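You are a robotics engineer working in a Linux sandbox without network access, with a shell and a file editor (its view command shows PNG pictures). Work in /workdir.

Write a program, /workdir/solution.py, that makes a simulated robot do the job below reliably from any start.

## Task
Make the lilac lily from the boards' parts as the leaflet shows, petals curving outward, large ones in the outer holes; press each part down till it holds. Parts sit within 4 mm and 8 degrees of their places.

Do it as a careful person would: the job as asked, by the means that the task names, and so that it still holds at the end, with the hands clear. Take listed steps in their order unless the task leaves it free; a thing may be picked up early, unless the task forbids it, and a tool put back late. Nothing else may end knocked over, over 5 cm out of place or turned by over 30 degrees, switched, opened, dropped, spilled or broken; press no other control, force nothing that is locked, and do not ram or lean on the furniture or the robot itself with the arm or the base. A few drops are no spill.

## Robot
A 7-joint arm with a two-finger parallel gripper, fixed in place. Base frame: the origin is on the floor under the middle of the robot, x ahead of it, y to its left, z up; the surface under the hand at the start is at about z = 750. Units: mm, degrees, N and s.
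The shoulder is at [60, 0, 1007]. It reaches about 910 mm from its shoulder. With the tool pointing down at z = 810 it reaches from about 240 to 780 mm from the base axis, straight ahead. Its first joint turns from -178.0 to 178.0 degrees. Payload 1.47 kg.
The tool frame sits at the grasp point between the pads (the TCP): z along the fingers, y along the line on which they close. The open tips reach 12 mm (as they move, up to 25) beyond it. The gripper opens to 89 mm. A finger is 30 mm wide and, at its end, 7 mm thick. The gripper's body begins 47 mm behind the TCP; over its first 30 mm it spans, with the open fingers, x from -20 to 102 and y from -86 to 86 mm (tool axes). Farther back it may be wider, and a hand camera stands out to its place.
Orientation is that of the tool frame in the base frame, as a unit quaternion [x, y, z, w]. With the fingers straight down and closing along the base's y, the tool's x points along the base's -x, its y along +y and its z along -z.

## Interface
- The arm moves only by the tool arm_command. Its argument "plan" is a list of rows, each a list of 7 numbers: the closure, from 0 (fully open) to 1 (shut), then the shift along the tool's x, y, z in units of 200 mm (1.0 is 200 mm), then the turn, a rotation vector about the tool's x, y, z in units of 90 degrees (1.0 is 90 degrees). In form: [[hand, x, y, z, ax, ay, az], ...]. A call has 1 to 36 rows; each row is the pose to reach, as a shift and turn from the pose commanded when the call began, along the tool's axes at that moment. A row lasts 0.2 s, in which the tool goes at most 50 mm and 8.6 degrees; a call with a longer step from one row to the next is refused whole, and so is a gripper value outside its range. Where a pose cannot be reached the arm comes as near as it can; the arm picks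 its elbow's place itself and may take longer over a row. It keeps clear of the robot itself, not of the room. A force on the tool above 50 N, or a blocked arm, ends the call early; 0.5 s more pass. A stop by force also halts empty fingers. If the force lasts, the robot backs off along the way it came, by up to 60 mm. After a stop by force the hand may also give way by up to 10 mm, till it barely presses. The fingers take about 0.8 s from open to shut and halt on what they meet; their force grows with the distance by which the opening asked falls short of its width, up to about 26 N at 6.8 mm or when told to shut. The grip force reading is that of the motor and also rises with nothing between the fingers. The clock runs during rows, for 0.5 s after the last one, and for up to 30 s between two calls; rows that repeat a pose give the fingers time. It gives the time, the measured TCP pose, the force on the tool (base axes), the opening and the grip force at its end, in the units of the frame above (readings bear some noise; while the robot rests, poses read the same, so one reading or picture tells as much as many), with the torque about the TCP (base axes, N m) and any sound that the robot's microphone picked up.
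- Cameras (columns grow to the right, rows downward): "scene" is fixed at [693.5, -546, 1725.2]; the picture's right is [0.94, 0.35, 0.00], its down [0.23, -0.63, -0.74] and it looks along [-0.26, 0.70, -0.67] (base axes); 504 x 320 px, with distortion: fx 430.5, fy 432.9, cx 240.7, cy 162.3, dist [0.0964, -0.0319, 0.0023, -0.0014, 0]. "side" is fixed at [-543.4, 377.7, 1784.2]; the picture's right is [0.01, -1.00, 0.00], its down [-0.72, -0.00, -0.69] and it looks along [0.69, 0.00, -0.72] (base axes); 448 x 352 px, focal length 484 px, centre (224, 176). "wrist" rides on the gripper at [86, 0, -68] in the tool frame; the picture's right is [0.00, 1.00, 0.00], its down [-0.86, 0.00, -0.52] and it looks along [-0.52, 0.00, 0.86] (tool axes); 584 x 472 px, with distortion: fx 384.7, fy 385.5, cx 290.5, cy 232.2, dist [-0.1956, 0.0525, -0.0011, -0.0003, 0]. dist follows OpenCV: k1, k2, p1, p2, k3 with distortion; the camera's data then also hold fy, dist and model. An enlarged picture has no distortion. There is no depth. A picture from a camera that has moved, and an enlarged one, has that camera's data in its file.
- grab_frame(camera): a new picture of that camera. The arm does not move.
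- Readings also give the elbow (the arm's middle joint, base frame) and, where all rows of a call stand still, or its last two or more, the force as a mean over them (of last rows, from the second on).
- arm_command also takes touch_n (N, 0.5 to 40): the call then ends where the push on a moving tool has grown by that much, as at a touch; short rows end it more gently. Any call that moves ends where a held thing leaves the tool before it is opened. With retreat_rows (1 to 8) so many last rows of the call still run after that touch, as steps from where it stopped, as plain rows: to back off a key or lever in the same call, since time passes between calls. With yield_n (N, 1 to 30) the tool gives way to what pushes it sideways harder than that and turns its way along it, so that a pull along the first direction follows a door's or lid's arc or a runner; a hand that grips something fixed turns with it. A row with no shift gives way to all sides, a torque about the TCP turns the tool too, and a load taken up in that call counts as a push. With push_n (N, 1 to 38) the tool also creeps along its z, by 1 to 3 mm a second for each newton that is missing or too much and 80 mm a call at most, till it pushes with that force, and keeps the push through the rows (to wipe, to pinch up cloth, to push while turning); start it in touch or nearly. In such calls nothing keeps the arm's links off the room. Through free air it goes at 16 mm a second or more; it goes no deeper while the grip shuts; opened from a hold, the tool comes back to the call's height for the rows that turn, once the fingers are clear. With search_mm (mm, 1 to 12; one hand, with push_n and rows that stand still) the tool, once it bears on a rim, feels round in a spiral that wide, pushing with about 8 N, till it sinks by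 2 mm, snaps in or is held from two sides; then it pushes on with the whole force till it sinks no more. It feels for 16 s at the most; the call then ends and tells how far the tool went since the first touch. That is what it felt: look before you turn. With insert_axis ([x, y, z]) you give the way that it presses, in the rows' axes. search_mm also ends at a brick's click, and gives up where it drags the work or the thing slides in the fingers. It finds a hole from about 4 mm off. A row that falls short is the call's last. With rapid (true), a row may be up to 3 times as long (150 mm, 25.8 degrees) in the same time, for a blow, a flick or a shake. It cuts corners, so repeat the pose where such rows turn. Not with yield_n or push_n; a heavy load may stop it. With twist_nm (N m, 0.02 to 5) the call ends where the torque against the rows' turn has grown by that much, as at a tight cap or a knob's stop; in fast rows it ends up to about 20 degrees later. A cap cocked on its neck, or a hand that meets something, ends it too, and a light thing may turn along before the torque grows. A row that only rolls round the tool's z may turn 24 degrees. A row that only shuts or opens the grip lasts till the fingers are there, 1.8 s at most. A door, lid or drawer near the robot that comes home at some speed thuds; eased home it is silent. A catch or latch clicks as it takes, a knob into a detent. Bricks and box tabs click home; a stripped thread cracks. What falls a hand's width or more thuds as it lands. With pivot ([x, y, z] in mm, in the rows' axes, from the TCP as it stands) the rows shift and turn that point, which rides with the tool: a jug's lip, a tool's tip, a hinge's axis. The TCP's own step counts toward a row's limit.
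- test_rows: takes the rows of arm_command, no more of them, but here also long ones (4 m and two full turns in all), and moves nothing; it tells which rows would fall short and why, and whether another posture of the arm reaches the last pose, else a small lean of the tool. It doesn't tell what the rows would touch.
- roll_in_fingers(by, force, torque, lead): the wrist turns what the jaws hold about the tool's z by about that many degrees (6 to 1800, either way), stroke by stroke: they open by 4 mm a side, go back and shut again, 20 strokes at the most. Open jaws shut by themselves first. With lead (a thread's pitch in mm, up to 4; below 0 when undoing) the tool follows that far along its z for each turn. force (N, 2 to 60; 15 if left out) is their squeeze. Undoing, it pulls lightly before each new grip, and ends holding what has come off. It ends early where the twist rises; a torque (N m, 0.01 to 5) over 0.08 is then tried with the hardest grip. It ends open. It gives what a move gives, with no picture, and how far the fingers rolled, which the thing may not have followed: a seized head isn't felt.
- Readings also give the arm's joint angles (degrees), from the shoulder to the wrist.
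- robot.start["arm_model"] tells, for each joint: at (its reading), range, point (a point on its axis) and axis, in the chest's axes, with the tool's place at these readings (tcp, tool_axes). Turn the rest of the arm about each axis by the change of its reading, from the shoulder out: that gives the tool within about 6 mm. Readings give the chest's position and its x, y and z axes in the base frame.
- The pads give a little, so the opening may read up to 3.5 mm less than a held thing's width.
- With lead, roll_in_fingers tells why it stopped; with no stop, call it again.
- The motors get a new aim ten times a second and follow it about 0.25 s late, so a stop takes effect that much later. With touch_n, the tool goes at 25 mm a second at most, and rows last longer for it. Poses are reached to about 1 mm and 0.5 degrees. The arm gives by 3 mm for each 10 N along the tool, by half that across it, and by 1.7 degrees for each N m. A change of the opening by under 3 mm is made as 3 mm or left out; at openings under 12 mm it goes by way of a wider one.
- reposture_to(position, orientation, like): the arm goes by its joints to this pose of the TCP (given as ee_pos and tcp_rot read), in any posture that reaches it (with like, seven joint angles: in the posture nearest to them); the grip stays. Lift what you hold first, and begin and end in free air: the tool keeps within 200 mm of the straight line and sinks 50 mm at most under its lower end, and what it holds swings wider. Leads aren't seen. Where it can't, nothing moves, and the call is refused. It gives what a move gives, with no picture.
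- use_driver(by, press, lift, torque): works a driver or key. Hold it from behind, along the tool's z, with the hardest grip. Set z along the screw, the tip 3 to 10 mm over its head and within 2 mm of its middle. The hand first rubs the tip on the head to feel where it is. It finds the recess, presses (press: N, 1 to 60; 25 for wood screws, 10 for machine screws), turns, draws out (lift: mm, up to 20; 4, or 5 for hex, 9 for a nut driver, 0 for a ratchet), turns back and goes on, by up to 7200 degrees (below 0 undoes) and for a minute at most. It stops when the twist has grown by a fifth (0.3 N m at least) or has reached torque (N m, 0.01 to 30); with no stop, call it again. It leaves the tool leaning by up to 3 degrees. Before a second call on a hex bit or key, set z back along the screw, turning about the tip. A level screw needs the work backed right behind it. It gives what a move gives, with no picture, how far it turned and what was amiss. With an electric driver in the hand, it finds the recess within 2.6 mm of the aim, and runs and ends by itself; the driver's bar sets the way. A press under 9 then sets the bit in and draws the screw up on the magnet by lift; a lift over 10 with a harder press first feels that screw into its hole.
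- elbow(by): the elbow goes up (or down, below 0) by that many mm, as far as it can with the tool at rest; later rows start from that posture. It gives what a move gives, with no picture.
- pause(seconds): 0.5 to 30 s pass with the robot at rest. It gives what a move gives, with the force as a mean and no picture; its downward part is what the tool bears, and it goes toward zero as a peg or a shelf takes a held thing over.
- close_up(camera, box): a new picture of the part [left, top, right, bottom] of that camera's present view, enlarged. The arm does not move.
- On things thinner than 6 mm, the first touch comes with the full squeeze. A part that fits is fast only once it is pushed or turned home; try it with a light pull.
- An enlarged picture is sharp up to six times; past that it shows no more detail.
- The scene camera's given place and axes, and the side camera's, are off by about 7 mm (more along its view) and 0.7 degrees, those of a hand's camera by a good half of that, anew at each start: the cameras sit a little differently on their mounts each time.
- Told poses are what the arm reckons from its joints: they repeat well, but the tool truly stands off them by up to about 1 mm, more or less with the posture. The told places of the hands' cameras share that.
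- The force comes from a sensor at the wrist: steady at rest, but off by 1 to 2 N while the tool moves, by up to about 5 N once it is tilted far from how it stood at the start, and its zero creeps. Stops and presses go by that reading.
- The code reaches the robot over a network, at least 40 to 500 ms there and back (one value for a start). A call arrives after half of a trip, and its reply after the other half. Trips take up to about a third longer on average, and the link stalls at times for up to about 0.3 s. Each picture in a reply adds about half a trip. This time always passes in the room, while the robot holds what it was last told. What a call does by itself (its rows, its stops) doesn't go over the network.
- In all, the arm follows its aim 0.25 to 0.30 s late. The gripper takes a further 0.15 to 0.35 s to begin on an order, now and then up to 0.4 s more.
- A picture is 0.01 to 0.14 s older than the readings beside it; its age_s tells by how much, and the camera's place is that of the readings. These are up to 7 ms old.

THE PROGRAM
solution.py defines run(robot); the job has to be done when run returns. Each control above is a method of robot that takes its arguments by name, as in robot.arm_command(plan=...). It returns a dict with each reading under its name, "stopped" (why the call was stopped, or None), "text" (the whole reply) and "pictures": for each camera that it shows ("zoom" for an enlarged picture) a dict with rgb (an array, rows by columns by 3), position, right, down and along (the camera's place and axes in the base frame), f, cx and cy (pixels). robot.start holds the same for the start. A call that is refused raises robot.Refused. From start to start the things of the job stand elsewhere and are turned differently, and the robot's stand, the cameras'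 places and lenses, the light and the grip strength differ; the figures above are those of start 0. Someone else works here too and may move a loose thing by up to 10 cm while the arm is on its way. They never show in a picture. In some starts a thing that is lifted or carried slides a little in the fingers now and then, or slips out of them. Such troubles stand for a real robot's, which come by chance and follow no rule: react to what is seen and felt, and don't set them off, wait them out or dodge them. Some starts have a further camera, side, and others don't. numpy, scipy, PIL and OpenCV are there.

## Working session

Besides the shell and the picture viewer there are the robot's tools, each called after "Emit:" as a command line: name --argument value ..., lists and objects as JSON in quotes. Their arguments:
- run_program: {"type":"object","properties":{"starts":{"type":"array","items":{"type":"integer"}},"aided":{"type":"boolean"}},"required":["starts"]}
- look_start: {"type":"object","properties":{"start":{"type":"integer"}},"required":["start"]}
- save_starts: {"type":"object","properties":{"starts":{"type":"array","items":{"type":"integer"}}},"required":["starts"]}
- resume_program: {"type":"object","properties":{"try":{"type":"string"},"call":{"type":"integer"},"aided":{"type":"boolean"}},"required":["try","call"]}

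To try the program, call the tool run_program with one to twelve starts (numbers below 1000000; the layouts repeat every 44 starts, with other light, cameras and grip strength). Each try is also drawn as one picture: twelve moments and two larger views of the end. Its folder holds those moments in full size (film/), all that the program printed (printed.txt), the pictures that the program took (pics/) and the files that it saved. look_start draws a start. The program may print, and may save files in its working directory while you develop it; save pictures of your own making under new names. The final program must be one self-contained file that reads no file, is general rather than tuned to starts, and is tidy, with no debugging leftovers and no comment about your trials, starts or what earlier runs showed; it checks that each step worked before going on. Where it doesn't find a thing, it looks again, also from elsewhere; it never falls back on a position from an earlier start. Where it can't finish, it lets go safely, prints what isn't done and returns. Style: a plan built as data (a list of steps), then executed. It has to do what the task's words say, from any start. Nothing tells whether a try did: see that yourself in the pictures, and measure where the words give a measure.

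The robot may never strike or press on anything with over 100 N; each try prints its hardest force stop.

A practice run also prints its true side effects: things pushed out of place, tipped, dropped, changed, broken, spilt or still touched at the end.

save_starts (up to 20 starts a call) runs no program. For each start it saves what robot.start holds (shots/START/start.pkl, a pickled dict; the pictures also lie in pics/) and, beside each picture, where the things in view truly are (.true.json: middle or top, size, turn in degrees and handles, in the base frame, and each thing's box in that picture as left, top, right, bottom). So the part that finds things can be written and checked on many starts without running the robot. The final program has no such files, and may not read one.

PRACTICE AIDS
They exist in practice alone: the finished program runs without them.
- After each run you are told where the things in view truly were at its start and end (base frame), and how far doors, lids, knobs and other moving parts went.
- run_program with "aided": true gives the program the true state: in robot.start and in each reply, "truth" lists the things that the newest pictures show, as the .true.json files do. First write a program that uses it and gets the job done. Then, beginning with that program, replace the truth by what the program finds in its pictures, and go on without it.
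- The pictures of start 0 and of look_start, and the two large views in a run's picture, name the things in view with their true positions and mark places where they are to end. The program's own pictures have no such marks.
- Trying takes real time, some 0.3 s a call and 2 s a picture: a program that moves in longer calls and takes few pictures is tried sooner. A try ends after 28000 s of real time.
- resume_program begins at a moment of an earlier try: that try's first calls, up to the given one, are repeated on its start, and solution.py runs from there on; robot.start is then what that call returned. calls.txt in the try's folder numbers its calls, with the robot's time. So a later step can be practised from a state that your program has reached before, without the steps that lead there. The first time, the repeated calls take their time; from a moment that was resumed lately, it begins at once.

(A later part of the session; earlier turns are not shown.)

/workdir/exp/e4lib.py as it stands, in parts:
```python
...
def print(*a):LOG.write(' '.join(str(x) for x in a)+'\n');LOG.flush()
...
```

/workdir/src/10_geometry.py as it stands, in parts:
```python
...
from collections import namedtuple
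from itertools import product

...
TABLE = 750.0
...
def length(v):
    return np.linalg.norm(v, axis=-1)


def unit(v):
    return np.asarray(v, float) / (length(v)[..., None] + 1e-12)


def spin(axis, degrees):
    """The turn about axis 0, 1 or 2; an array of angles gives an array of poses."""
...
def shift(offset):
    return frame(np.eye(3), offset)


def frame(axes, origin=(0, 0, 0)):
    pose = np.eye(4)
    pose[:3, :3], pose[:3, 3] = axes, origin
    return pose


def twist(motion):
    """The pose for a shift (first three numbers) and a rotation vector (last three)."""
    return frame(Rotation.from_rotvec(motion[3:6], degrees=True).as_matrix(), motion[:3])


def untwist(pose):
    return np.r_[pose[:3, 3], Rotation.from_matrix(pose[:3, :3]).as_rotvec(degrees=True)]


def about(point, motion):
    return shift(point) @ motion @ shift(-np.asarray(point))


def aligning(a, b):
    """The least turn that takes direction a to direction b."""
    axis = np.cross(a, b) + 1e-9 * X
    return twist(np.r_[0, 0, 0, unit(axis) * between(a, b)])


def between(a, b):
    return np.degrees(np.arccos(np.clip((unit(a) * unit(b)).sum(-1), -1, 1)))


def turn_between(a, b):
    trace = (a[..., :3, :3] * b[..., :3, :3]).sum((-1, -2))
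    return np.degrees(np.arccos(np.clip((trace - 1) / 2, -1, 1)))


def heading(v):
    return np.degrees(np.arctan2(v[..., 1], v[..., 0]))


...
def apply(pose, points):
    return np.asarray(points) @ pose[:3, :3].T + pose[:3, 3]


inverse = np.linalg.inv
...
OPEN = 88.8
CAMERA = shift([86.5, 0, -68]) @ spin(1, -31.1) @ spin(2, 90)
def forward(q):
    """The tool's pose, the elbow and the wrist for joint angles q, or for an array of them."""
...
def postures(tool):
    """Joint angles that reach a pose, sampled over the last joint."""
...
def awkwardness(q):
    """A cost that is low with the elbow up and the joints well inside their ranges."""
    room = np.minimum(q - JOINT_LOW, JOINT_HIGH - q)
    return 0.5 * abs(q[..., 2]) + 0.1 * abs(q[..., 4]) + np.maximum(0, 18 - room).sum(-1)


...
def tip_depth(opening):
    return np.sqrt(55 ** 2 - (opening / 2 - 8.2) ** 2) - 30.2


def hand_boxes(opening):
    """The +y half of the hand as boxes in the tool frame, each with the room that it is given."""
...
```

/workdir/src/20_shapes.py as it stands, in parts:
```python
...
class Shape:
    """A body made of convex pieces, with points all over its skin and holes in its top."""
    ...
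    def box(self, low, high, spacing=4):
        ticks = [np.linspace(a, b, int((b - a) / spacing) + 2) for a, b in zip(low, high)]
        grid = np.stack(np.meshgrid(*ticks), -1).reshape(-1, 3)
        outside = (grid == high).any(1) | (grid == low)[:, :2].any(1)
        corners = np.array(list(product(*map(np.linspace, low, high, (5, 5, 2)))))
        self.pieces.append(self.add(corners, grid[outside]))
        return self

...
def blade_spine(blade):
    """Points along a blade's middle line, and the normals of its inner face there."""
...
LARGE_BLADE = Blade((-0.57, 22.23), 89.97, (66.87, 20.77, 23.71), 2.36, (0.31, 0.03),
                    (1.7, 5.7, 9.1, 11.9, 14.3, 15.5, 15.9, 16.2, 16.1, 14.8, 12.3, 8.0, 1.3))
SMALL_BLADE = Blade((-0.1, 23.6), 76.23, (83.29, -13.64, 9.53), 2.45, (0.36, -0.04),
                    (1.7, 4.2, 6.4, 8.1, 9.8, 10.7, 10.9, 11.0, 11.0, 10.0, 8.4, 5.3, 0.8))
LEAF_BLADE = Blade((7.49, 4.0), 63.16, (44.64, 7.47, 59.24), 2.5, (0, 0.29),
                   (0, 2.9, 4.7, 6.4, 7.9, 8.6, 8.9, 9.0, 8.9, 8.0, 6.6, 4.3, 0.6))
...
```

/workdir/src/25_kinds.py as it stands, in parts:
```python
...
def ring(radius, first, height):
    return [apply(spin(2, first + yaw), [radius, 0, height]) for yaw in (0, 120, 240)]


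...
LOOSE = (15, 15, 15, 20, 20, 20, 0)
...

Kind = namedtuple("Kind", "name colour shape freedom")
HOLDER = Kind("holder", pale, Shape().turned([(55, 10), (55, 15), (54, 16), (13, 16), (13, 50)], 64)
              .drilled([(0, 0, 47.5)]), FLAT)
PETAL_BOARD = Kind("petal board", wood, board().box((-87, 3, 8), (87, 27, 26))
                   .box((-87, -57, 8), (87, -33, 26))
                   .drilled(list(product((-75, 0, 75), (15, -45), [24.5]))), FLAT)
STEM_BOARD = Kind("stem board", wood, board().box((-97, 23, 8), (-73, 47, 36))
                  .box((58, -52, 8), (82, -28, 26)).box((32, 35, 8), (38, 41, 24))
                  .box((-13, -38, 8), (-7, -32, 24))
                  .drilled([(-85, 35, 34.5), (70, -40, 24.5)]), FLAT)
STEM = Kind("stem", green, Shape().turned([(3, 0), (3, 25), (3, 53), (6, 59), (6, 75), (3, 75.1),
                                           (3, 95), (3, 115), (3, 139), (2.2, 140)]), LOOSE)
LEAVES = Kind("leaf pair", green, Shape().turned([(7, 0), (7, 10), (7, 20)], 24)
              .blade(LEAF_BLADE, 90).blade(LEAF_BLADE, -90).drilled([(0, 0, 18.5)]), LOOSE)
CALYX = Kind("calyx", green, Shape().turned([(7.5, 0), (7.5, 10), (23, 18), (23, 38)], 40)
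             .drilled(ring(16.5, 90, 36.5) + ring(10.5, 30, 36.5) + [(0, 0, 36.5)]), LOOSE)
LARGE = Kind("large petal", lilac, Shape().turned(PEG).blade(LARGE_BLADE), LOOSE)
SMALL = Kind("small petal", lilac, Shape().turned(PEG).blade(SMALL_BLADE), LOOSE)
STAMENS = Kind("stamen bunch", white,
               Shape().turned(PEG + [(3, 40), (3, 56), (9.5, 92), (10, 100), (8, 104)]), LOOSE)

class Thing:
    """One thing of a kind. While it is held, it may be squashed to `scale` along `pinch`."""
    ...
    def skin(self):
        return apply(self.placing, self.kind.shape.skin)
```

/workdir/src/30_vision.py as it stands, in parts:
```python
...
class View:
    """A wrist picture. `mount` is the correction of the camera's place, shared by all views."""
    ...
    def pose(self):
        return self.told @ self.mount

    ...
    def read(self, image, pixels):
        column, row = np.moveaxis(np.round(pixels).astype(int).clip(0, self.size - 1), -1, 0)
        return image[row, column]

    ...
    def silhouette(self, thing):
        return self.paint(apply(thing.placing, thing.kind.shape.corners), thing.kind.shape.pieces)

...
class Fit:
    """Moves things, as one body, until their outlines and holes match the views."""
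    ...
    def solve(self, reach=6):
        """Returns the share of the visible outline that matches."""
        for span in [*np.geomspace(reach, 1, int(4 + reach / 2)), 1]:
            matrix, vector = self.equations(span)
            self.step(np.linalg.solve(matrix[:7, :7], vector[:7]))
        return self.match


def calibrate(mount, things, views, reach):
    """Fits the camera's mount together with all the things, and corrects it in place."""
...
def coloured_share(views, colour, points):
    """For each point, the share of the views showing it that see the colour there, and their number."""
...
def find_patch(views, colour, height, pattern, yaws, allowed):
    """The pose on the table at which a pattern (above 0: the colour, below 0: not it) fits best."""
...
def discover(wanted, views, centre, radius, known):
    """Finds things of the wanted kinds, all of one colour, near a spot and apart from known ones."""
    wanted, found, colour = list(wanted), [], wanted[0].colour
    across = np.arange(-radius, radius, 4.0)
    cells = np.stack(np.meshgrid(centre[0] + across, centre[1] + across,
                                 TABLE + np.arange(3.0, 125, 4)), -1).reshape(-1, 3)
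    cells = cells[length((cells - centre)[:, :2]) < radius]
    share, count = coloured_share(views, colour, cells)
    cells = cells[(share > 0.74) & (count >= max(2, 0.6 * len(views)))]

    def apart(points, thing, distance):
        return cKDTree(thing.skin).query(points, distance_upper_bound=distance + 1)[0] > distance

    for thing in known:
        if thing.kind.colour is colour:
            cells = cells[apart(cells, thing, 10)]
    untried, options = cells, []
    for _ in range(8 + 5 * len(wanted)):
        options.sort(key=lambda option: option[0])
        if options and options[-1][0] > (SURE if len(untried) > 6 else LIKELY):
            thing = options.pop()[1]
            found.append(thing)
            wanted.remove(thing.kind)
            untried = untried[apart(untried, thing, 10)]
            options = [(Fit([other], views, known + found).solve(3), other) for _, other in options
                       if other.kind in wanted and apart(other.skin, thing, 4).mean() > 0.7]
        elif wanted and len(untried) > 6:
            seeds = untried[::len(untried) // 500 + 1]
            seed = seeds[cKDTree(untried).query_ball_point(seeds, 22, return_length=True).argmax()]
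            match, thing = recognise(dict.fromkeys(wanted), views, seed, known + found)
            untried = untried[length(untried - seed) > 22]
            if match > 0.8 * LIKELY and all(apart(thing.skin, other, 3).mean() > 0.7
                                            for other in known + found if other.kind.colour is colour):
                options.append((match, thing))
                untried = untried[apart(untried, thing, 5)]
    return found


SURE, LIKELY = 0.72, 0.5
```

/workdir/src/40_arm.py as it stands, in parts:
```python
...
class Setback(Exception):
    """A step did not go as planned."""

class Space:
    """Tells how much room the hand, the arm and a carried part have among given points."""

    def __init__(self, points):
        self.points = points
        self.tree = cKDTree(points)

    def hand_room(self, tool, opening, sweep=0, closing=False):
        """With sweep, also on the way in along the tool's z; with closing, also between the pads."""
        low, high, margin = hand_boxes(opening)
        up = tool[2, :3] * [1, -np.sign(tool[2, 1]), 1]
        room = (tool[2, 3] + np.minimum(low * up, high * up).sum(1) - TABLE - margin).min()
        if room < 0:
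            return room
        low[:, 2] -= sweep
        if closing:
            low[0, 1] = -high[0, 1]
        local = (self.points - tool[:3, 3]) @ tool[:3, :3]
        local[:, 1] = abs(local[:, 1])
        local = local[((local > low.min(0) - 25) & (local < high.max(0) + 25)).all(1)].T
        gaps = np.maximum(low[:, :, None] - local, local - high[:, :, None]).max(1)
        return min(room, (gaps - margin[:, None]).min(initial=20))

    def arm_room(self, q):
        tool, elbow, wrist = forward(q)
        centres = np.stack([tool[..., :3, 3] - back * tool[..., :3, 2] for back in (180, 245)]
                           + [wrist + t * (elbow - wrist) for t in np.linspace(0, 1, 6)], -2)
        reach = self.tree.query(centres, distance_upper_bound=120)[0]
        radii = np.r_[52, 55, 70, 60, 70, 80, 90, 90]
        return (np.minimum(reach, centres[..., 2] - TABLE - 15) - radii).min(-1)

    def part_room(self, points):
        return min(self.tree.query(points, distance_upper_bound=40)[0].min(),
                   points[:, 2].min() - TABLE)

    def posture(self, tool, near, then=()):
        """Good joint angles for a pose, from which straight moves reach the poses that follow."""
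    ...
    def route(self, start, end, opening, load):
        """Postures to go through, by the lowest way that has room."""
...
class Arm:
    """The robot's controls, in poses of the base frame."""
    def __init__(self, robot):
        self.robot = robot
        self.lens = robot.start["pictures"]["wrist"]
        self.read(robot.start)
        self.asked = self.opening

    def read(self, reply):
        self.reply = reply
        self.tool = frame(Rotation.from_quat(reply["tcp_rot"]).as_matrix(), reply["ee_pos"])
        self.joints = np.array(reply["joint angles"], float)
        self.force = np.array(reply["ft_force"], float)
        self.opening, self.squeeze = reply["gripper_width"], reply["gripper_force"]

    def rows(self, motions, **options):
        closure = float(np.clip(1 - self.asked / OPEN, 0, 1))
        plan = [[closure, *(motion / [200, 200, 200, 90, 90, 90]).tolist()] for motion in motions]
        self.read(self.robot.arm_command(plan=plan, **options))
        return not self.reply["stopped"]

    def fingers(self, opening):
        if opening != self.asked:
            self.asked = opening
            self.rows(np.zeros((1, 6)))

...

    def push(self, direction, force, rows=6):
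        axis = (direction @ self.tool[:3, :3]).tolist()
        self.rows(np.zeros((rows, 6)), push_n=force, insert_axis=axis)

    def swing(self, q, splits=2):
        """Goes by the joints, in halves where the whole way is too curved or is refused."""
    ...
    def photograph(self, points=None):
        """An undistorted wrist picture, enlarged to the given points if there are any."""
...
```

View /workdir/view/m.png

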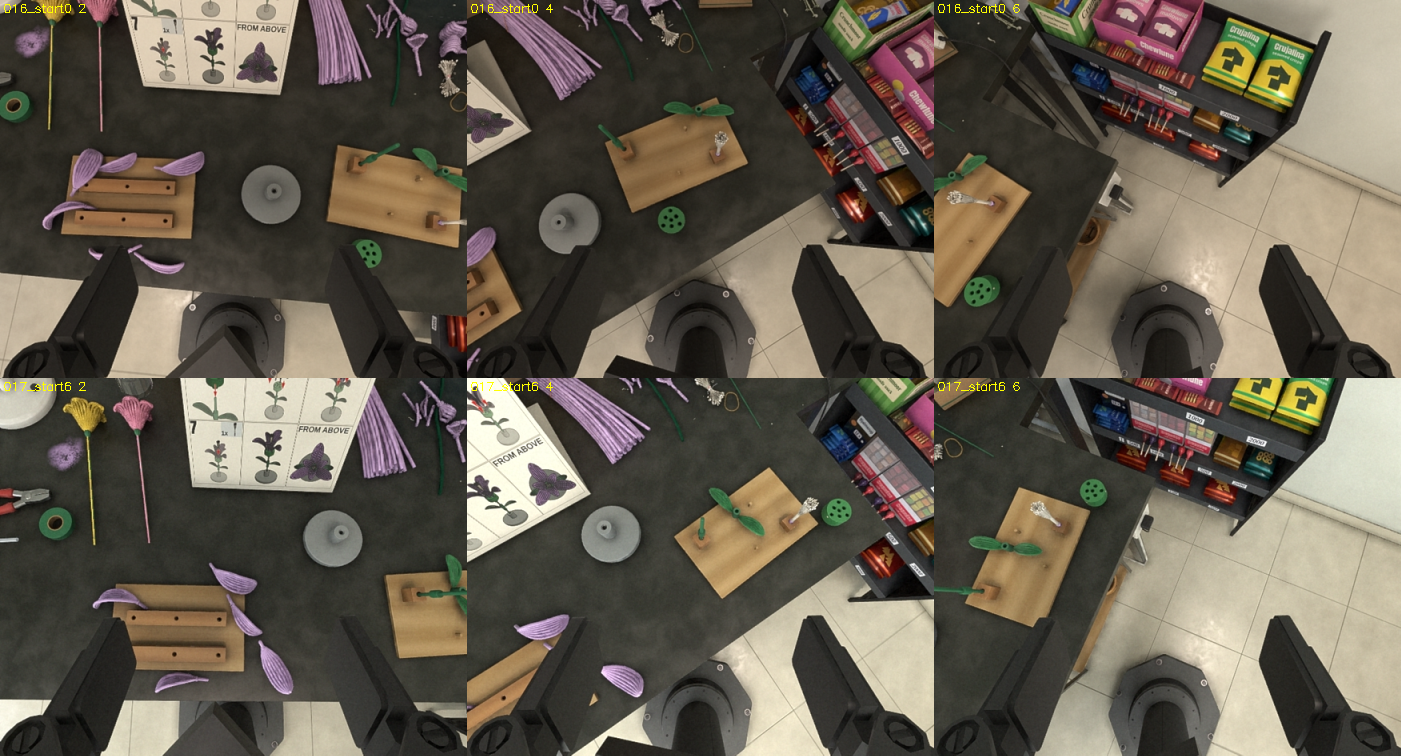

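```bash
cd /workdir && cat > src/50_bench.py <<'E'

# ---------------------------------------------------------------- what is on the table

def board_pattern(x, y):
    return 2 * ((abs(x) < 120) & (abs(y) < 75)) - 1 * ((abs(x) < 140) & (abs(y) < 95))


def holder_pattern(x, y):
    return 2 * (np.hypot(x, y) < 55) - 1 * (np.hypot(x, y) < 75)


def leaflet_pattern(x, y):
    return (y < 90) * (2 * ((abs(x) < 140 + 0.15 * y) & (y > 0)) - 1 * ((abs(x) < 175) & (y > -30)))


def within(centre, radius):
    return lambda points: length((points - centre)[..., :2]) < radius


def viewpoints(point, distance, tool, views):
    """Tool poses that look at a point; first those that are handy and differ from earlier views."""
    bearing, elevation, roll = np.array(list(product(
        range(0, 360, 30), (82, 70, 58, 46, 34), range(0, 360, 30)))).T
    cameras = (shift(point) @ spin(2, bearing) @ spin(1, 270 - elevation) @ spin(2, roll)
               @ shift(-distance * Z))
    tools = cameras @ inverse(CAMERA)
    cost = between(tools[:, :3, 2], -Z) + 0.3 * turn_between(tools, tool)
    for view in views:
        cost += 4 * np.maximum(0, 48 - between(cameras[:, :3, 2], point - view.pose[:3, 3]))
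    return tools[cost.argsort()]


class Bench:
    """Keeps track of the things on the table, and takes the hand safely among them."""

    def __init__(self, robot, kinds):
        self.arm = Arm(robot)
        self.kinds = kinds
        self.mount = np.eye(4)
        self.things, self.flower = [], []
        self.held = self.in_hand = self.lost_at = None
        self.obstacles = [np.linspace([*picture["position"][:2], TABLE], picture["position"], 60)
                          for name, picture in robot.start["pictures"].items() if name != "wrist"]

    def the(self, kind):
        return next(thing for thing in self.flower + self.things if thing.kind is kind)

    def loose_parts(self):
        return [thing for thing in self.things
                if thing.kind.freedom is LOOSE and thing not in self.flower]

    def space(self, without=()):
        return Space(np.vstack(self.obstacles
                               + [thing.skin for thing in self.things if thing not in without]))

    def travel(self, q):
        """Goes to a posture; tells whether there was a way."""
        arm = self.arm
        load = apply(self.in_hand, self.held.kind.shape.skin[::5]) if self.held else None
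        way = self.space().route(arm.joints, q, arm.opening, load)
        if way and not all(arm.swing(posture) for posture in way):
            raise Setback("the arm was stopped on its way")
        return bool(way)

    def view(self, points=None):
        view = View(self.arm.photograph(points), self.arm.opening, self.mount)
        if self.held:
            self.held.pose = self.arm.tool @ self.in_hand
            view.fingers |= cv2.dilate(view.silhouette(self.held), None,
                                       iterations=int(view.focus / 80))
        return view

    def look_at(self, point, distance, views=()):
        """The given views and, if the arm can take it, one more from another side."""
        arm, space = self.arm, self.space()
        if not self.held and space.hand_room(arm.tool, OPEN, closing=True) > 5:
            arm.fingers(OPEN)
        for tool in viewpoints(point, distance, arm.tool, views):
            if tool[2, 3] > TABLE + 150 and space.hand_room(tool, OPEN, closing=True) > 15:
                q = space.posture(tool, arm.joints)
                if q is not None and awkwardness(q) < 30 and self.travel(q):
                    return [*views, self.view()]
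        return list(views)

    def overview(self, bearings):
        views = []
        for bearing in sorted(bearings, reverse=bool(heading(self.arm.tool[:3, 3]) > 15)):
            camera = spin(2, bearing) @ shift([450, 0, TABLE + 480]) @ spin(1, 170) @ spin(2, -90)
            q = self.space().posture(camera @ inverse(CAMERA), self.arm.joints)
            if q is not None and self.travel(q):
                views.append(self.view())
        return views

    def take_stock(self):
        """Finds the boards, the holder and the leaflet, then the parts around the boards."""
        views = []
        for bearings in ((-22, 12, 46), (-55, -5, 30, 75)):
            views += self.overview(bearings)
            if self.find_furniture(views):
                break
        else:
            raise Setback("the boards, the holder and the leaflet were not all found")
        boards = sorted(self.things[:2], key=lambda b: length(b.middle - self.arm.tool[:3, 3]))
        surveys = [self.survey(board.middle, 400) for board in boards]
        for board, survey in zip(boards, surveys):
            self.find_again(board, survey)
        calibrate(self.mount, self.things, sum(surveys, views), 10)
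        for board, survey in zip(boards, surveys):
            for colour in (lilac,) if board.kind is PETAL_BOARD else (green, white):
                self.find_parts(colour, survey, board.middle, 270)
        calibrate(self.mount, self.things, sum(surveys, views), 3)

    def find_furniture(self, views):
        """The petal board is to the left, the stem board to the right, the leaflet behind them."""
        in_reach, yaws = within(0, 850), range(0, 180, 4)
        score, first = find_patch(views, wood, 8, board_pattern, yaws, in_reach)
        if score < 0.3:
            return False
        score, second = find_patch(views, wood, 8, board_pattern, yaws, lambda points: (
            within(first[:3, 3], 650)(points) & ~within(first[:3, 3], 280)(points)
            & in_reach(points) & ~within(0, 300)(points)))
        if score < 0.3:
            return False
        right, left = sorted([first, second], key=lambda pose: heading(pose[:3, 3]))
        row = shift((left + right)[:3, 3] / 2) @ spin(2, heading((right - left)[:3, 3]))
        score, holder = find_patch(views, pale, 16, holder_pattern, [0], within(row[:3, 3], 230))
        other_score, leaflet = find_patch(
            views, pale, 0, leaflet_pattern, heading(row[:3, 0]) + np.arange(-24, 25, 3),
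            within(apply(row, 200 * Y), 220))
        if min(score, other_score) < 0.4:
            return False
        left, right = (pose @ spin(2, 180 * (pose[:3, 0] @ row[:3, 0] < 0)) for pose in (left, right))
        self.flower = [Thing(HOLDER, holder)]
        self.things = [Thing(PETAL_BOARD, left), Thing(STEM_BOARD, right), *self.flower]
        self.obstacles.append(apply(leaflet @ spin(0, -30),
                                    Shape().box((-152, -5, 0), (152, 10, 420), 12).skin))
        return True

    def survey(self, point, distance):
        views = []
        for _ in range(3):
            views = self.look_at(point, distance, views)
        return views

    def group(self, thing):
        """The things that are fast to this one."""
        fast = [other for other in self.flower if other.kind is not LEAVES]
        return fast if thing in fast else [thing]

    def find_again(self, base, views):
        """Searches for a board, or for the holder with what it bears, around where it was."""
        moved = self.flower if base.kind is HOLDER else [base]
        height, pattern = (16, holder_pattern) if base.kind is HOLDER else (8, board_pattern)
        yaws = heading(base.pose[:3, 0]) + np.arange(-44, 45, 4)
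        score, found = find_patch(views, base.kind.colour, height, pattern, yaws,
                                  within(base.middle, 130))
        turns = range(0, 360, 20) if len(moved) > 2 else [0]
        changes = [np.eye(4)] + [found @ spin(2, yaw) @ inverse(base.pose)
                                 for yaw in turns if score > 0.3]
        trials = [[Thing(thing.kind, change @ thing.pose) for thing in moved] for change in changes]
        others = [thing for thing in self.things if thing not in moved]
        best = max(trials, key=lambda trial: Fit(trial, views, others + trial).solve(10))
        for thing, copy in zip(moved, best):
            thing.pose = copy.pose

    def find_parts(self, colour, views, centre, radius):
        """Checks the known parts of a colour near a spot, and looks there for the missing ones."""
        for part in self.loose_parts():
            if part.kind.colour is colour and within(centre, radius)(part.middle):
                shown = coloured_share(views, colour, part.skin)[1] > 1
                if shown.mean() > 0.7 and Fit([part], views, self.things).solve() < part.kind.likely:
                    self.things.remove(part)
        stand = self.the(STEM_BOARD)
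        for kind, hole in zip((STEM, STAMENS), stand.kind.shape.holes):
            part = Thing(kind, stand.pose @ shift([*hole[:2], 8]))
            if kind in self.missing(colour) and Fit([part], views, self.things).solve() > kind.likely:
                self.things.append(part)
        if self.missing(colour):
            self.things += discover(self.missing(colour), views, centre, radius, self.things)

    def missing(self, colour):
        kinds = [kind for kind in self.kinds if kind.colour is colour]
        for thing in self.things:
            if thing.kind in kinds:
                kinds.remove(thing.kind)
        return kinds

    def look_again(self, colour, spot, distance=260):
        views = self.survey(spot, distance)
        if len(views) > 1:
            self.find_parts(colour, views, spot, 0.6 * distance)

    def locate(self, kind):
        """The loose parts of a kind. If none is known, searches ever farther afield."""
        home, other = self.the(PETAL_BOARD), self.the(STEM_BOARD)
        if kind.colour is not lilac:
            home, other = other, home
        spots = [] if self.lost_at is None else [self.lost_at]
        spots += [home.middle, self.the(HOLDER).middle,
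                  *apply(home.pose, list(product((-150, 150), (110, -110), [0]))), other.middle]
        for spot in spots:
            if not any(part.kind is kind for part in self.loose_parts()):
                self.look_again(kind.colour, np.r_[spot[:2], TABLE + 20], 330)
        return [part for part in self.loose_parts() if part.kind is kind]

E
cat > src/60_grips.py <<'E'

# ---------------------------------------------------------------- ways to hold the parts

# hold: the tool's pose in the part's frame. squeeze: by how much less than its width the part is
# gripped. rolls: the fingers may turn the part square to them as they close.
Grip = namedtuple("Grip", "hold width squeeze rolls cost")
FIRM = OPEN


def between_pads(points, tool, opening):
    """Those points, in the tool frame, that the pads would close on."""
    local = apply(inverse(tool), points)
    behind_tips = tip_depth(opening) - local[:, 2]
    return local[(abs(local[:, 0]) < 15) & (behind_tips > 0) & (behind_tips < 38)]


def grips_at(kind, site, leans, depths, squeeze=FIRM, rolls=False, cost=0):
    """Grips that close along a site's y, lean from its -z and reach beyond it by the depths."""
    grips = []
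    for lean, depth, flip in product(leans, depths, (0, 180)):
        tool = site @ spin(1, 180 + lean) @ spin(2, flip) @ shift((depth - tip_depth(16)) * Z)
        across = between_pads(kind.shape.skin, tool, 16)[:, 1]
        width = np.ptp(across)
        hold = tool @ shift([0, across.min() + width / 2, tip_depth(16) - tip_depth(width)])
        camera_far_from_foot = inverse(hold)[0, 3] < -5
        grips.append(Grip(hold, width, squeeze, rolls,
                          cost + 1.5 * (max(depths) - depth) + 25 * camera_far_from_foot))
    return grips


def face_site(blade, station):
    spine, normal = blade_spine(blade)
    return shift(spine[station]) @ aligning(-Y, normal[station])


def edge_site(blade, station):
    return shift(apply(face_site(blade, station), -4 * Y)) @ spin(2, 90)


def both_ways(*angles):
    return sorted({sign * angle for angle in angles for sign in (1, -1)})


def round_grips(kind, height, leans, depths, cost=0):
    return [grip for yaw in range(0, 180, 15) for grip in grips_at(
        kind, shift(height * Z) @ spin(2, yaw), both_ways(*leans), depths, cost=cost)]


def petal_grips(kind, blade, faces, edges):
    grips = []
    for station in faces:
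        grips += grips_at(kind, face_site(blade, station), both_ways(35, 45, 55, 70, 90),
                          range(0, 13, 2), squeeze=4.5, rolls=True, cost=10)
    for station in edges:
        grips += grips_at(kind, edge_site(blade, station), range(-150, 151, 15), (5, 8, 11),
                          cost=6 * abs(station - 7))
    return grips


def leaf_grips():
    grips = grips_at(LEAVES, shift(10 * Z), both_ways(0, 15, 30, 45, 150, 180), (2, 5), squeeze=2.2)
    for yaw in (90, -90):
        grips += grips_at(LEAVES, spin(2, yaw) @ face_site(LEAF_BLADE, 5), both_ways(70, 90),
                          (3, 6, 9), squeeze=3.5, rolls=True, cost=20)
    return grips


GRIP_MAKERS = {
    STEM: lambda: (round_grips(STEM, 122, (0, 15, 30), [12])
                   + round_grips(STEM, 67, (45, 55, 65), range(-4, 9, 2), 15)),
    LEAVES: leaf_grips,
    CALYX: lambda: round_grips(CALYX, 28, (0, 15, 30, 45, 60, 90, 135, 180), (5, 9)),
    LARGE: lambda: petal_grips(LARGE, LARGE_BLADE, (3, 5), (4, 6, 7)),
    SMALL: lambda: petal_grips(SMALL, SMALL_BLADE, (4, 6), (5, 7, 8, 9)),
    STAMENS: lambda: round_grips(STAMENS, 92, (0, 15, 30, 45, 55), range(-3, 13, 3))}


@lru_cache
def grips_of(kind):
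    return GRIP_MAKERS[kind]()

E
python - <<'E'
import re
p='/workdir/src/25_kinds.py';s=open(p).read()
s=s.replace('Kind = namedtuple("Kind", "name colour shape freedom")','''# likely: the share of its outline that has to match for a thing to count as seen.
Kind = namedtuple("Kind", "name colour shape freedom likely", defaults=[0.45])''')
s=s.replace('(10, 100), (8, 104)]), LOOSE)','(10, 100), (8, 104)]), LOOSE, 0.3)')
open(p,'w').write(s)
p='/workdir/src/10_geometry.py';s=open(p).read()
s=s.replace('from itertools','from functools import lru_cache\nfrom itertools')
open(p,'w').write(s)
p='/workdir/src/30_vision.py';s=open(p).read()
s=s.replace('wanted, found, colour = list(wanted), [], wanted[0].colour','wanted, found, colour, likely = list(wanted), [], wanted[0].colour, wanted[0].likely')
s=s.replace('> (SURE if len(untried) > 6 else LIKELY):','> likely + (0.27 if len(untried) > 6 else 0.05):')
s=s.replace('''if match > 0.8 * LIKELY and all(apart(thing.skin, other, 3).mean() > 0.7
                                            for other in known + found if other.kind.colour is colour):''','''if match > likely - 0.05 and all(apart(thing.skin, other, 3).mean() > 0.7
                                             for other in known + found if other.kind.colour is colour):''')
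s=s.replace('\n\nSURE, LIKELY = 0.72, 0.5\n','')
open(p,'w').write(s)
E
cat > /tmp/g.py <<'E'
exec(open('/workdir/dev/off.py').read())
for k in GRIP_MAKERS:
    t=time.time();g=grips_of(k);print(k.name,len(g),len(k.shape.skin),np.percentile([x.width for x in g],[0,25,50,75,100]),'%.2f'%(time.time()-t))
for b in(LARGE_BLADE,SMALL_BLADE,LEAF_BLADE):print(blade_spine(b)[0][:,1:].T)
for k in (LARGE,SMALL):
  for g in grips_of(k)[:280:2]:
    if g.hold[0,2]>0:print('%.1f'%g.width,end=' ')
  print()
for s in (4,6,10,13,23):
    m,l,T=pickle.load(open(f'/workdir/dev/scene{s}.pkl','rb'))
    print(s,[(n[:3],np.round(p[2,:3],2).tolist()) for n,p in T if p[2,2]<.95])
E
OMP_NUM_THREADS=1 python /tmp/g.py; python -V
```

```text
stem 1128 394 [ 5.2 11.9 11.9 12.  12. ] 0.05
leaf pair 92 930 [ 8.6  8.6  9.  14.6 21.7] 0.01
calyx 720 650 [45.9 45.9 45.9 46.  46. ] 0.04
large petal 658 508 [10.6 13.3 36.3 37.3 37.3] 0.03
small petal 784 482 [ 8.9 12.9 27.1 27.1 27.1] 0.04
stamen bunch 1296 406 [19.8 19.8 19.8 20.  20. ] 0.06
[[-0.6  2.6  6.   9.9 14.2 19.1 24.6 30.7 37.4 44.5 52.  59.4 66.7]
 [22.2 29.  35.7 42.1 48.2 53.9 59.  63.3 66.8 69.1 70.1 69.7 67.8]]
[[-0.1  0.9  1.9  3.   4.4  6.2  8.5 11.3 14.8 19.  24.  29.5 35.6]
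 [23.6 29.9 36.1 42.4 48.6 54.7 60.6 66.3 71.6 76.4 80.4 83.4 85.3]]
[[ 7.5 12.  16.6 21.3 26.1 31.  36.  41.1 46.3 51.6 56.8 62.  67. ]
 [ 4.   6.7  9.2 11.6 13.8 15.8 17.4 18.6 19.4 19.7 19.4 18.5 17. ]]
10.6 10.9 10.9 10.9 10.9 10.9 10.9 10.9 10.9 10.9 10.9 10.9 10.9 10.9 11.8 11.8 11.8 11.8 11.8 11.8 11.8 14.0 14.0 14.0 14.0 14.0 14.0 12.6 17.6 17.6 17.6 15.8 14.0 14.0 14.0 10.9 12.2 12.2 12.2 12.2 12.2 12.2 12.2 12.2 12.2 12.2 12.2 12.2 12.2 13.3 13.3 13.3 13.3 13.3 13.3 13.3 16.7 16.7 16.7 16.7 16.7 16.7 16.7 22.5 21.4 21.4 21.4 19.0 16.7 16.1 
8.9 9.2 9.2 9.2 9.2 9.2 9.2 9.8 9.8 9.8 9.8 9.8 9.8 9.8 10.6 10.6 10.6 10.6 10.6 10.6 10.6 12.5 12.5 12.5 12.5 12.5 11.7 11.7 17.6 16.7 16.4 16.4 16.4 14.5 13.1 9.1 10.8 10.8 10.8 10.8 10.8 10.8 10.8 10.8 10.8 10.8 10.8 10.8 10.8 12.5 12.5 12.5 12.5 12.5 12.5 12.5 14.5 14.5 14.5 14.5 14.5 14.5 14.5 19.6 19.6 19.6 19.6 19.6 19.6 17.8 
4 [('lar', [-0.0, 0.73, -0.69]), ('sma', [0.01, 0.97, -0.25]), ('sma', [-0.79, -0.53, 0.33]), ('lar', [-0.85, -0.27, 0.45]), ('sma', [-0.82, -0.5, 0.28])]
6 [('lar', [-0.6, -0.57, 0.56]), ('lar', [0.0, 0.7, -0.72]), ('sma', [-0.65, -0.73, 0.21]), ('lar', [-0.79, -0.49, 0.36]), ('sma', [-0.83, -0.52, 0.21]), ('sma', [0.9, -0.39, 0.19])]
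10 [('lar', [0.34, -0.57, 0.75]), ('lar', [-0.9, -0.27, 0.34]), ('lar', [-0.91, -0.26, 0.33]), ('sma', [-0.78, -0.54, 0.3]), ('sma', [-0.81, -0.53, 0.23]), ('sma', [0.88, -0.42, 0.2]), ('cal', [0.71, -0.22, 0.67])]
13 [('lar', [0.68, -0.4, 0.62]), ('lar', [-0.91, -0.26, 0.32]), ('sma', [-0.82, -0.53, 0.22]), ('sma', [-0.61, -0.76, 0.2]), ('sma', [-1.0, -0.02, 0.04]), ('cal', [0.48, 0.88, 0.0])]
23 [('lar', [-0.83, -0.31, 0.46]), ('lar', [-0.91, -0.25, 0.33]), ('lar', [-0.97, -0.14, 0.18]), ('sma', [-0.54, -0.6, 0.59]), ('sma', [-0.97, -0.16, 0.2]), ('sma', [-0.83, -0.52, 0.21]), ('lea', [0.0, -0.97, 0.24])]
Python 3.13.15
```

```bash
cd /workdir && python - <<'E'
p='/workdir/src/40_arm.py';s=open(p).read()
a=s.index('    def hand_room');b=s.index('    def arm_room')
s=s[:a]+'''    def hand_gap(self, tool, opening, sweep=0, closing=False):
        """With sweep, also on the way in along the tool's z; with closing, also between the pads."""
        low, high, margin = hand_boxes(opening)
        low[:, 2] -= sweep
        if closing:
            low[0, 1] = -high[0, 1]
        local = (self.points - tool[:3, 3]) @ tool[:3, :3]
        local[:, 1] = abs(local[:, 1])
        local = local[((local > low.min(0) - 25) & (local < high.max(0) + 25)).all(1)].T
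        gaps = np.maximum(low[:, :, None] - local, local - high[:, :, None]).max(1)
        return (gaps - margin[:, None]).min(initial=20)

    def hand_room(self, tool, opening, sweep=0, closing=False):
        height = hand_height(tool, opening)
        return height if height < 0 else min(height, self.hand_gap(tool, opening, sweep, closing))

    def way_out(self, tool, opening):
        """How far the hand has to draw back to be clear."""
        return next((back for back in range(20, 110, 10) if self.hand_gap(
            tool @ shift(-back * Z), opening, closing=True) > 13), 110)

'''+s[b:]
s=s.replace('''class Space:''','''def hand_height(tool, opening):
    low, high, margin = hand_boxes(opening)
    up = tool[2, :3] * [1, -np.sign(tool[2, 1]), 1]
    return (tool[2, 3] + np.minimum(low * up, high * up).sum(1) - TABLE - 3 * margin).min()


class Space:''')
s=s.replace('''    def push(self, direction, force, rows=6):
        axis = (direction @ self.tool[:3, :3]).tolist()
        self.rows(np.zeros((rows, 6)), push_n=force, insert_axis=axis)
''','''    def push_down(self, force, **options):
        self.rows(np.zeros((6, 6)), push_n=float(np.clip(force, 1, 38)),
                  insert_axis=(-self.tool[2, :3]).tolist(), **options)
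''')
s=s.replace('''        self.lens = robot.start["pictures"]["wrist"]
''','''        self.lens = robot.start["pictures"]["wrist"]
        self.snaps = 0
''')
s=s.replace('''        self.opening, self.squeeze = reply["gripper_width"], reply["gripper_force"]
''','''        self.opening = reply["gripper_width"]
        self.snaps += "snap" in str(reply.get("heard"))
''')
open(p,'w').write(s.rstrip()+'\n\n')
p='/workdir/src/60_grips.py';s=open(p).read()
s=s.replace('''def grips_at(''','''def settled(points, tool):
    """The tool turned about its tips until the pads lie flat on what is between them."""
    pinched = between_pads(points, tool, 16)
    normals = unit([(x, 1, z) for x, z in product(np.linspace(-0.4, 0.4, 21), repeat=2)])
    thinnest = normals[np.ptp(pinched @ normals.T, axis=0).argmin()]
    return tool @ about(tip_depth(16) * Z, aligning(Y, thinnest))


def grips_at(''')
s=s.replace('''        across = between_pads(kind''','''        if rolls:
            tool = settled(kind.shape.skin, tool)
        across = between_pads(kind''')
open(p,'w').write(s)
E
cat > src/70_planner.py <<'E'

# ---------------------------------------------------------------- choosing grips and seats

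HOVER = 10      # the gap over a seat at which a part is lined up
LIFT = 60       # a part is lifted by this much before it is carried
APPROACH = 70   # the hand takes a last look from this far behind a grip
PLAY = 8        # the fingers open this much wider than a part


class Seat(namedtuple("Seat", "base spot turn depth final")):
    """A place for a part on a base; it goes on or in by `depth`."""

    @property
    def pose(self):
        base = self.base.pose
        return shift(apply(base, self.spot)) @ spin(2, heading(base[:3, 0])) @ self.turn


Pick = namedtuple("Pick", "cost part grip opening posture")
Placing = namedtuple("Placing", "cost seat posture")

# Which way is up, in a part's own frame, where it rests; the handiest way first.
ON_ITS_SIDE = [unit([side, -0.45, 0.3]) for side in (1, -1)]
RESTS = {LEAVES: [[Z], [unit([0, side, 0.25]) for side in (1, -1)]],
         CALYX: [[Z], [X, Y, -X, -Y]],
         LARGE: [ON_ITS_SIDE], SMALL: [ON_ITS_SIDE]}


def pick_pose(part, grip):
    """Where the tool goes for a grip, and how wide the part is between the fingers there."""
    tool, skin = part.pose @ grip.hold, part.skin
    if grip.rolls:
        pinched = apply(tool, between_pads(skin, tool, grip.width))
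        roll = untwist(aligning(tool[:3, 1], tool[:3, 1] * [1, 1, 0]))
        tool = about(pinched[pinched[:, 2].argmin()], twist(roll / max(1, length(roll) / 35))) @ tool
    local = apply(inverse(tool), skin)
    across = np.r_[0, local[(abs(local[:, 0]) < 17) & (local[:, 2] < tip_depth(16) + 2), 1]]
    return tool @ shift((across.min() + across.max()) / 2 * Y), min(np.ptp(across), OPEN - PLAY)


def cheapest(options, judge, patience):
    """Judges (cost, ...) options, cheap ones first, until so many have passed; returns the best."""
    passed = []
    for option in sorted(options, key=lambda option: option[0]):
        if len(passed) == patience or any(best.cost < option[0] + 3 for best in passed):
            break
        passed += filter(None, [judge(*option)])
    return min(passed, key=lambda best: best.cost, default=None)


class Planner:
    """Finds a grip on a part and a seat for it that the arm has room and reach for."""

    def __init__(self, bench, step, part):
        self.bench, self.step, self.part = bench, step, part
        self.space = bench.space([part])
        self.own = Space(part.kind.shape.skin)
        self.loose = Space(np.vstack(bench.obstacles + [other.skin for other in bench.loose_parts()
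                                                        if other is not part]))

    def destinations(self, up):
        """Lists of seats, best first, for a part that lay with `up` on top."""
        yield self.final_seats()
        if self.part.kind not in (LEAVES, CALYX):
            yield self.stands()
        for ups in RESTS.get(self.part.kind, []):
            if between(np.array(ups), up).min() > 30:
                yield sum(map(self.free_spots, ups), [])
        yield self.free_spots(up)

    def final_seats(self):
        step, bench = self.step, self.bench
        base = bench.the(step.base)
        offset = heading(bench.the(step.facing).pose[:3, 0]) - heading(base.pose[:3, 0])
        seats = [Seat(base, spot, spin(2, offset + yaw), step.depth, True) for spot, yaw in step.places]
        taken = [thing.pose[:3, 3] for thing in bench.flower if thing.kind is step.part]
        return [seat for seat in seats if all(length(seat.pose[:3, 3] - at) > 9 for at in taken)]

    def stands(self):
        """The free holes of the boards."""
        seats = [Seat(base, hole - 14 * Z, spin(2, yaw), 15.5, False)
                 for base in map(self.bench.the, (STEM_BOARD, PETAL_BOARD))
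                 for hole in base.kind.shape.holes for yaw in range(0, 360, 20)]
        skin = self.own.points[::5]
        return [seat for seat in seats if self.loose.part_room(apply(seat.pose, skin)) > 8]

    def free_spots(self, up):
        """Spots on the bare table, beside and between the boards."""
        base, turn = self.bench.the(PETAL_BOARD), aligning(up, Z) @ shift(-self.part.kind.shape.middle)
        turn = shift(-apply(turn, self.own.points)[:, 2].min() * Z) @ turn
        spots = np.array(list(product(range(-90, 480, 30), range(-20, 160, 30), [0])))
        places = apply(base.pose, spots)
        cost = 0.1 * abs(length(places[:, :2]) - 520) - self.space.tree.query(places)[0].clip(0, 80)
        return [Seat(base, spot + drop * Z, spin(2, yaw) @ turn, 0, False)
                for spot in spots[cost.argsort()[:3]] for drop in (1, 15, 30, 50)
                for yaw in range(0, 360, 45)]

    def best_pick(self, seats, avoid, hurdles):
        """The best grip for these seats, apart from those to avoid, that keeps clear of the hurdles."""
        ups = np.unique(np.round([seat.turn[2, :3] for seat in seats], 3), axis=0)
        options = []
        for grip in grips_of(self.part.kind):
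            axes = (self.part.pose @ grip.hold)[:3, :3]
            first, last = between(axes[:, 2], -Z), between(grip.hold[:3, 2], -ups).min()
            if first < 65 and last < 100:
                cost = (grip.cost + 0.15 * first + max(0, first - 48) + 0.3 * last + max(0, last - 60)
                        + 25 * axes[2, 1] ** 2
                        + 25 * sum(turn_between(grip.hold, other.hold) < 12 for other in avoid))
                options.append((cost, grip))
        return cheapest(options, lambda cost, grip: self.pick(cost, grip, seats, hurdles), 5)

    def pick(self, cost, grip, seats, hurdles):
        tool, width = pick_pose(self.part, grip)
        if min(hand_height(tool, width + PLAY), hand_height(tool, grip.width)) < 1.5:
            return None
        room = hurdles.hand_gap(tool, width + PLAY, APPROACH, closing=True)
        if room < 1.5 or self.own.hand_gap(inverse(self.part.pose) @ tool, width + PLAY) < 1.5:
            return None
        posture = self.space.posture(tool @ shift(-APPROACH * Z), self.bench.arm.joints,
                                     [tool, shift(LIFT * Z) @ tool])
        placing = posture is not None and self.best_placing(seats, grip.hold, grip.width, posture, 2)
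        if not placing:
            return None
        cost += 2 * max(0, 4 - room) + 0.3 * awkwardness(posture) + placing.cost
        wider = min(OPEN, width + PLAY + 6)
        has_room = hurdles.hand_room(tool, wider, APPROACH) > min(room, hand_height(tool, width), 4) - 0.5
        return Pick(cost, self.part, grip, wider if has_room else width + PLAY, posture)

    def best_placing(self, seats, hold, width, posture, patience=6):
        options, start = [], forward(posture)[0]
        for seat in seats:
            tool = seat.pose @ hold
            backward = -tool[:2, 2] @ unit(tool[:2, 3])
            drop = 0 if seat.depth else seat.spot[2]
            options.append((15 * max(0, backward + 0.3) + 0.02 * turn_between(tool, start)
                            + 0.005 * length((tool - start)[:3, 3]) + drop, seat, tool))
        return cheapest(options, lambda *option: self.placing(*option, width, posture), patience)

    def placing(self, cost, seat, tool, width, near):
        space, opening = self.space, min(OPEN, width + PLAY)
        room = space.hand_room(tool, opening, APPROACH)
        if room < (1.5 if seat.depth else 1):
            return None
        hover = shift((seat.depth + HOVER) * Z)
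        if space.hand_room(hover @ tool, width) < 1 or not len(postures(hover @ tool)):
            return None
        back = max(space.way_out(tool, opening), self.own.way_out(inverse(seat.pose) @ tool, opening))
        skin, inward = apply(hover @ seat.pose, self.own.points[::4]), -unit(tool[:3, 3] * [1, 1, 0])
        for entry in (15 * Z, 40 * Z, 20 * Z + 60 * inward, 20 * Z + 70 * seat.pose[:3, 1],
                      75 * Z + 60 * inward, 80 * Z):
            way = np.linspace(0.2, 1, 9)[:, None, None] * entry + skin
            start = shift(entry) @ hover @ tool
            if (min(space.part_room(way[-1]), space.hand_room(start, width)) > 15
                    and space.part_room(way.reshape(-1, 3)) > 2):
                posture = space.posture(start, near, [hover @ tool, tool, tool @ shift(-back * Z)])
                if posture is not None:
                    return Placing(cost + 4 * max(0, 6 - room) + 0.3 * awkwardness(posture), seat, posture)
        return None

E
cat > src/90_plan.py <<'E'

# ---------------------------------------------------------------- the plan

# A part goes on a base, in one of the places (spot on the base, turn from the thing it is facing),
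# goes on or in by depth, and is pressed with so many newtons till it snaps; with 0, it slides home.
Step = namedtuple("Step", "part base facing places depth press")


def any_turn(height, every=15):
    return [(height * Z, yaw) for yaw in range(0, 360, every)]


def curving_outward(radius, first):
    return [(spot, heading(spot) - 90) for spot in ring(radius, first, 20.5)]


PLAN = [Step(STEM, HOLDER, HOLDER, any_turn(20), 30, 22),
        Step(LEAVES, STEM, STEM, any_turn(75), 65, 0),
        Step(CALYX, STEM, LEAVES, any_turn(126, 60), 14, 26),
        *[Step(LARGE, CALYX, CALYX, curving_outward(16.5, 90), 17.5, 16)] * 3,
        *[Step(SMALL, CALYX, CALYX, curving_outward(10.5, 30), 17.5, 16)] * 3,
        Step(STAMENS, CALYX, CALYX, any_turn(20.5), 17.5, 16)]
E
cat > dev/plantest.py <<'E'
exec(open('/workdir/dev/off.py').read())
class A:joints=np.array([30,0,0,90,0,90,0.])
def load(s):
    m,l,T=pickle.load(open(f'/workdir/dev/scene{s}.pkl','rb'));K={k.name:k for k in (HOLDER,PETAL_BOARD,STEM_BOARD,*GRIP_MAKERS)}
    b=Bench.__new__(Bench);b.arm=A();b.things=[Thing(K[n],p) for n,p in T];b.flower=[b.things[2]];b.held=None
    if not any(t.kind is STAMENS for t in b.things):b.things.append(Thing(STAMENS,b.things[1].pose@shift([70,-40,8])))
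    b.obstacles=[apply(l@spin(0,-30),Shape().box((-152,-5,0),(152,10,420),12).skin)];return b
if __name__=='__main__':
  for s in sys.argv[1:]:
    b=load(s);print('==',s,'holder at %.0f'%length(b.flower[0].pose[:2,3]))
    for step in PLAN:
        out=step.part.name[:5]
        for it in range(4):
            t0=time.time();P=[Planner(b,step,p) for p in b.loose_parts() if p.kind is step.part];pk=None
            for lists in zip(*(p.destinations(p.part.pose[2,:3]) for p in P)):
                r=[(p.best_pick(S,[],p.space),p,S) for p,S in zip(P,lists) if S];r=[x for x in r if x[0]]
                if r:pk,p,S=min(r,key=lambda x:x[0].cost);break
            if not pk:out+=' | FAIL %s %.1fs'%([np.round(p.part.pose[2,:3],2).tolist() for p in P],time.time()-t0);break
            pl=p.best_placing(S,pk.grip.hold,pk.grip.width,pk.posture);tool,w=pick_pose(pk.part,pk.grip);t2=pl.seat.pose@pk.grip.hold
            out+=' | %s c%.0f g%.0f w%.0f tilt %.0f>%.0f room %.0f,%.0f %.1fs'%('HOME' if pl.seat.final else pl.seat.base.kind.name[:4] if pl.seat.depth else 'rest%d'%pl.seat.spot[2],pk.cost,pk.grip.cost,pk.grip.width,between(tool[:3,2],-Z),between(t2[:3,2],-Z),p.space.hand_gap(tool,w+8),p.space.hand_room(t2,pk.grip.width+8),time.time()-t0)
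            pk.part.pose=pl.seat.pose;b.arm.joints=pl.posture
            if pl.seat.final:b.flower.append(pk.part);break
        print(out,flush=True)
E
(OMP_NUM_THREADS=1 timeout 550 python dev/plantest.py 0 4 > /tmp/a.txt 2>&1 &  OMP_NUM_THREADS=1 timeout 550 python dev/plantest.py 23 6 > /tmp/b.txt 2>&1; wait); cat /tmp/a.txt /tmp/b.txt
```

```text
== 0 holder at 527
stem | HOME c6 g0 w6 tilt 2>0 room 20,20 0.2s
leaf  | HOME c11 g0 w14 tilt 0>0 room 6,5 0.3s
calyx | HOME c10 g0 w46 tilt 1>0 room 13,20 0.2s
large | HOME c62 g19 w14 tilt 44>62 room 3,13 1.1s
large | HOME c88 g19 w10 tilt 6>78 room 6,14 0.6s
large | stem c122 g53 w7 tilt 4>78 room 5,6 0.9s | HOME c9 g0 w37 tilt 0>0 room 20,20 0.1s
small | peta c58 g25 w9 tilt 37>57 room 11,16 2.5s | HOME c40 g16 w27 tilt 0>0 room 20,4 1.3s
small | peta c62 g28 w9 tilt 41>57 room 4,17 1.4s | HOME c40 g16 w27 tilt 0>0 room 20,4 0.9s
small | peta c65 g25 w8 tilt 32>55 room 20,10 0.7s | HOME c47 g16 w27 tilt 0>0 room 20,4 0.3s
stame | HOME c20 g0 w20 tilt 0>0 room 20,3 0.3s
== 4 holder at 703
stem | HOME c6 g0 w5 tilt 2>0 room 20,20 0.1s
leaf  | FAIL [[-0.0, -0.01, 1.0]] 0.1s
calyx | HOME c7 g0 w46 tilt 0>0 room 5,20 0.1s
large | HOME c19 g0 w37 tilt 4>0 room 20,20 0.5s
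large | HOME c58 g25 w9 tilt 23>58 room 3,7 0.2s
large | FAIL [[-0.0, 0.73, -0.69]] 0.1s
small | peta c51 g13 w11 tilt 34>48 room 6,9 1.6s | HOME c33 g16 w27 tilt 0>0 room 20,4 0.6s
small | FAIL [[0.01, 0.97, -0.25], [-0.82, -0.5, 0.28]] 0.8s
small | FAIL [[0.01, 0.97, -0.25], [-0.82, -0.5, 0.28]] 0.8s
stame | HOME c25 g0 w20 tilt 14>15 room 20,5 32.6s
== 23 holder at 451
stem | HOME c6 g0 w6 tilt 2>0 room 20,20 0.2s
leaf  | HOME c77 g29 w8 tilt 5>77 room 8,8 0.1s
calyx | HOME c7 g0 w46 tilt 1>0 room 13,20 0.2s
large | HOME c60 g28 w8 tilt 18>62 room 4,16 1.0s
large | HOME c72 g10 w14 tilt 16>72 room 20,9 1.4s
large | stem c117 g53 w7 tilt 12>78 room 6,5 0.9s | HOME c15 g0 w37 tilt 15>15 room 20,20 0.1s
small | peta c67 g25 w8 tilt 34>55 room 20,12 3.9s | HOME c33 g16 w27 tilt 0>0 room 20,4 1.9s
small | peta c72 g25 w8 tilt 11>55 room 6,10 2.7s | HOME c44 g12 w27 tilt 15>15 room 20,2 0.7s
small | stem c96 g19 w9 tilt 14>69 room 6,2 1.4s | HOME c38 g15 w27 tilt 15>15 room 9,5 0.3s
stame | HOME c19 g0 w20 tilt 0>0 room 20,3 0.3s
== 6 holder at 613
stem | HOME c6 g0 w5 tilt 2>0 room 20,20 0.1s
leaf  | HOME c11 g0 w14 tilt 2>0 room 4,5 0.3s
calyx | HOME c8 g0 w46 tilt 0>0 room 13,20 0.1s
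large | HOME c59 g22 w9 tilt 35>57 room 15,6 0.4s
large | HOME c76 g28 w8 tilt 23>62 room 3,9 0.7s
large | FAIL [[0.0, 0.7, -0.72]] 0.1s
small | HOME c63 g25 w9 tilt 37>57 room 20,12 0.3s
small | peta c90 g28 w9 tilt 22>65 room 2,4 0.9s | HOME c33 g16 w27 tilt 0>0 room 20,4 0.5s
small | FAIL [[-0.65, -0.73, 0.21]] 0.4s
stame | HOME c19 g0 w20 tilt 0>0 room 20,3 0.2s
```

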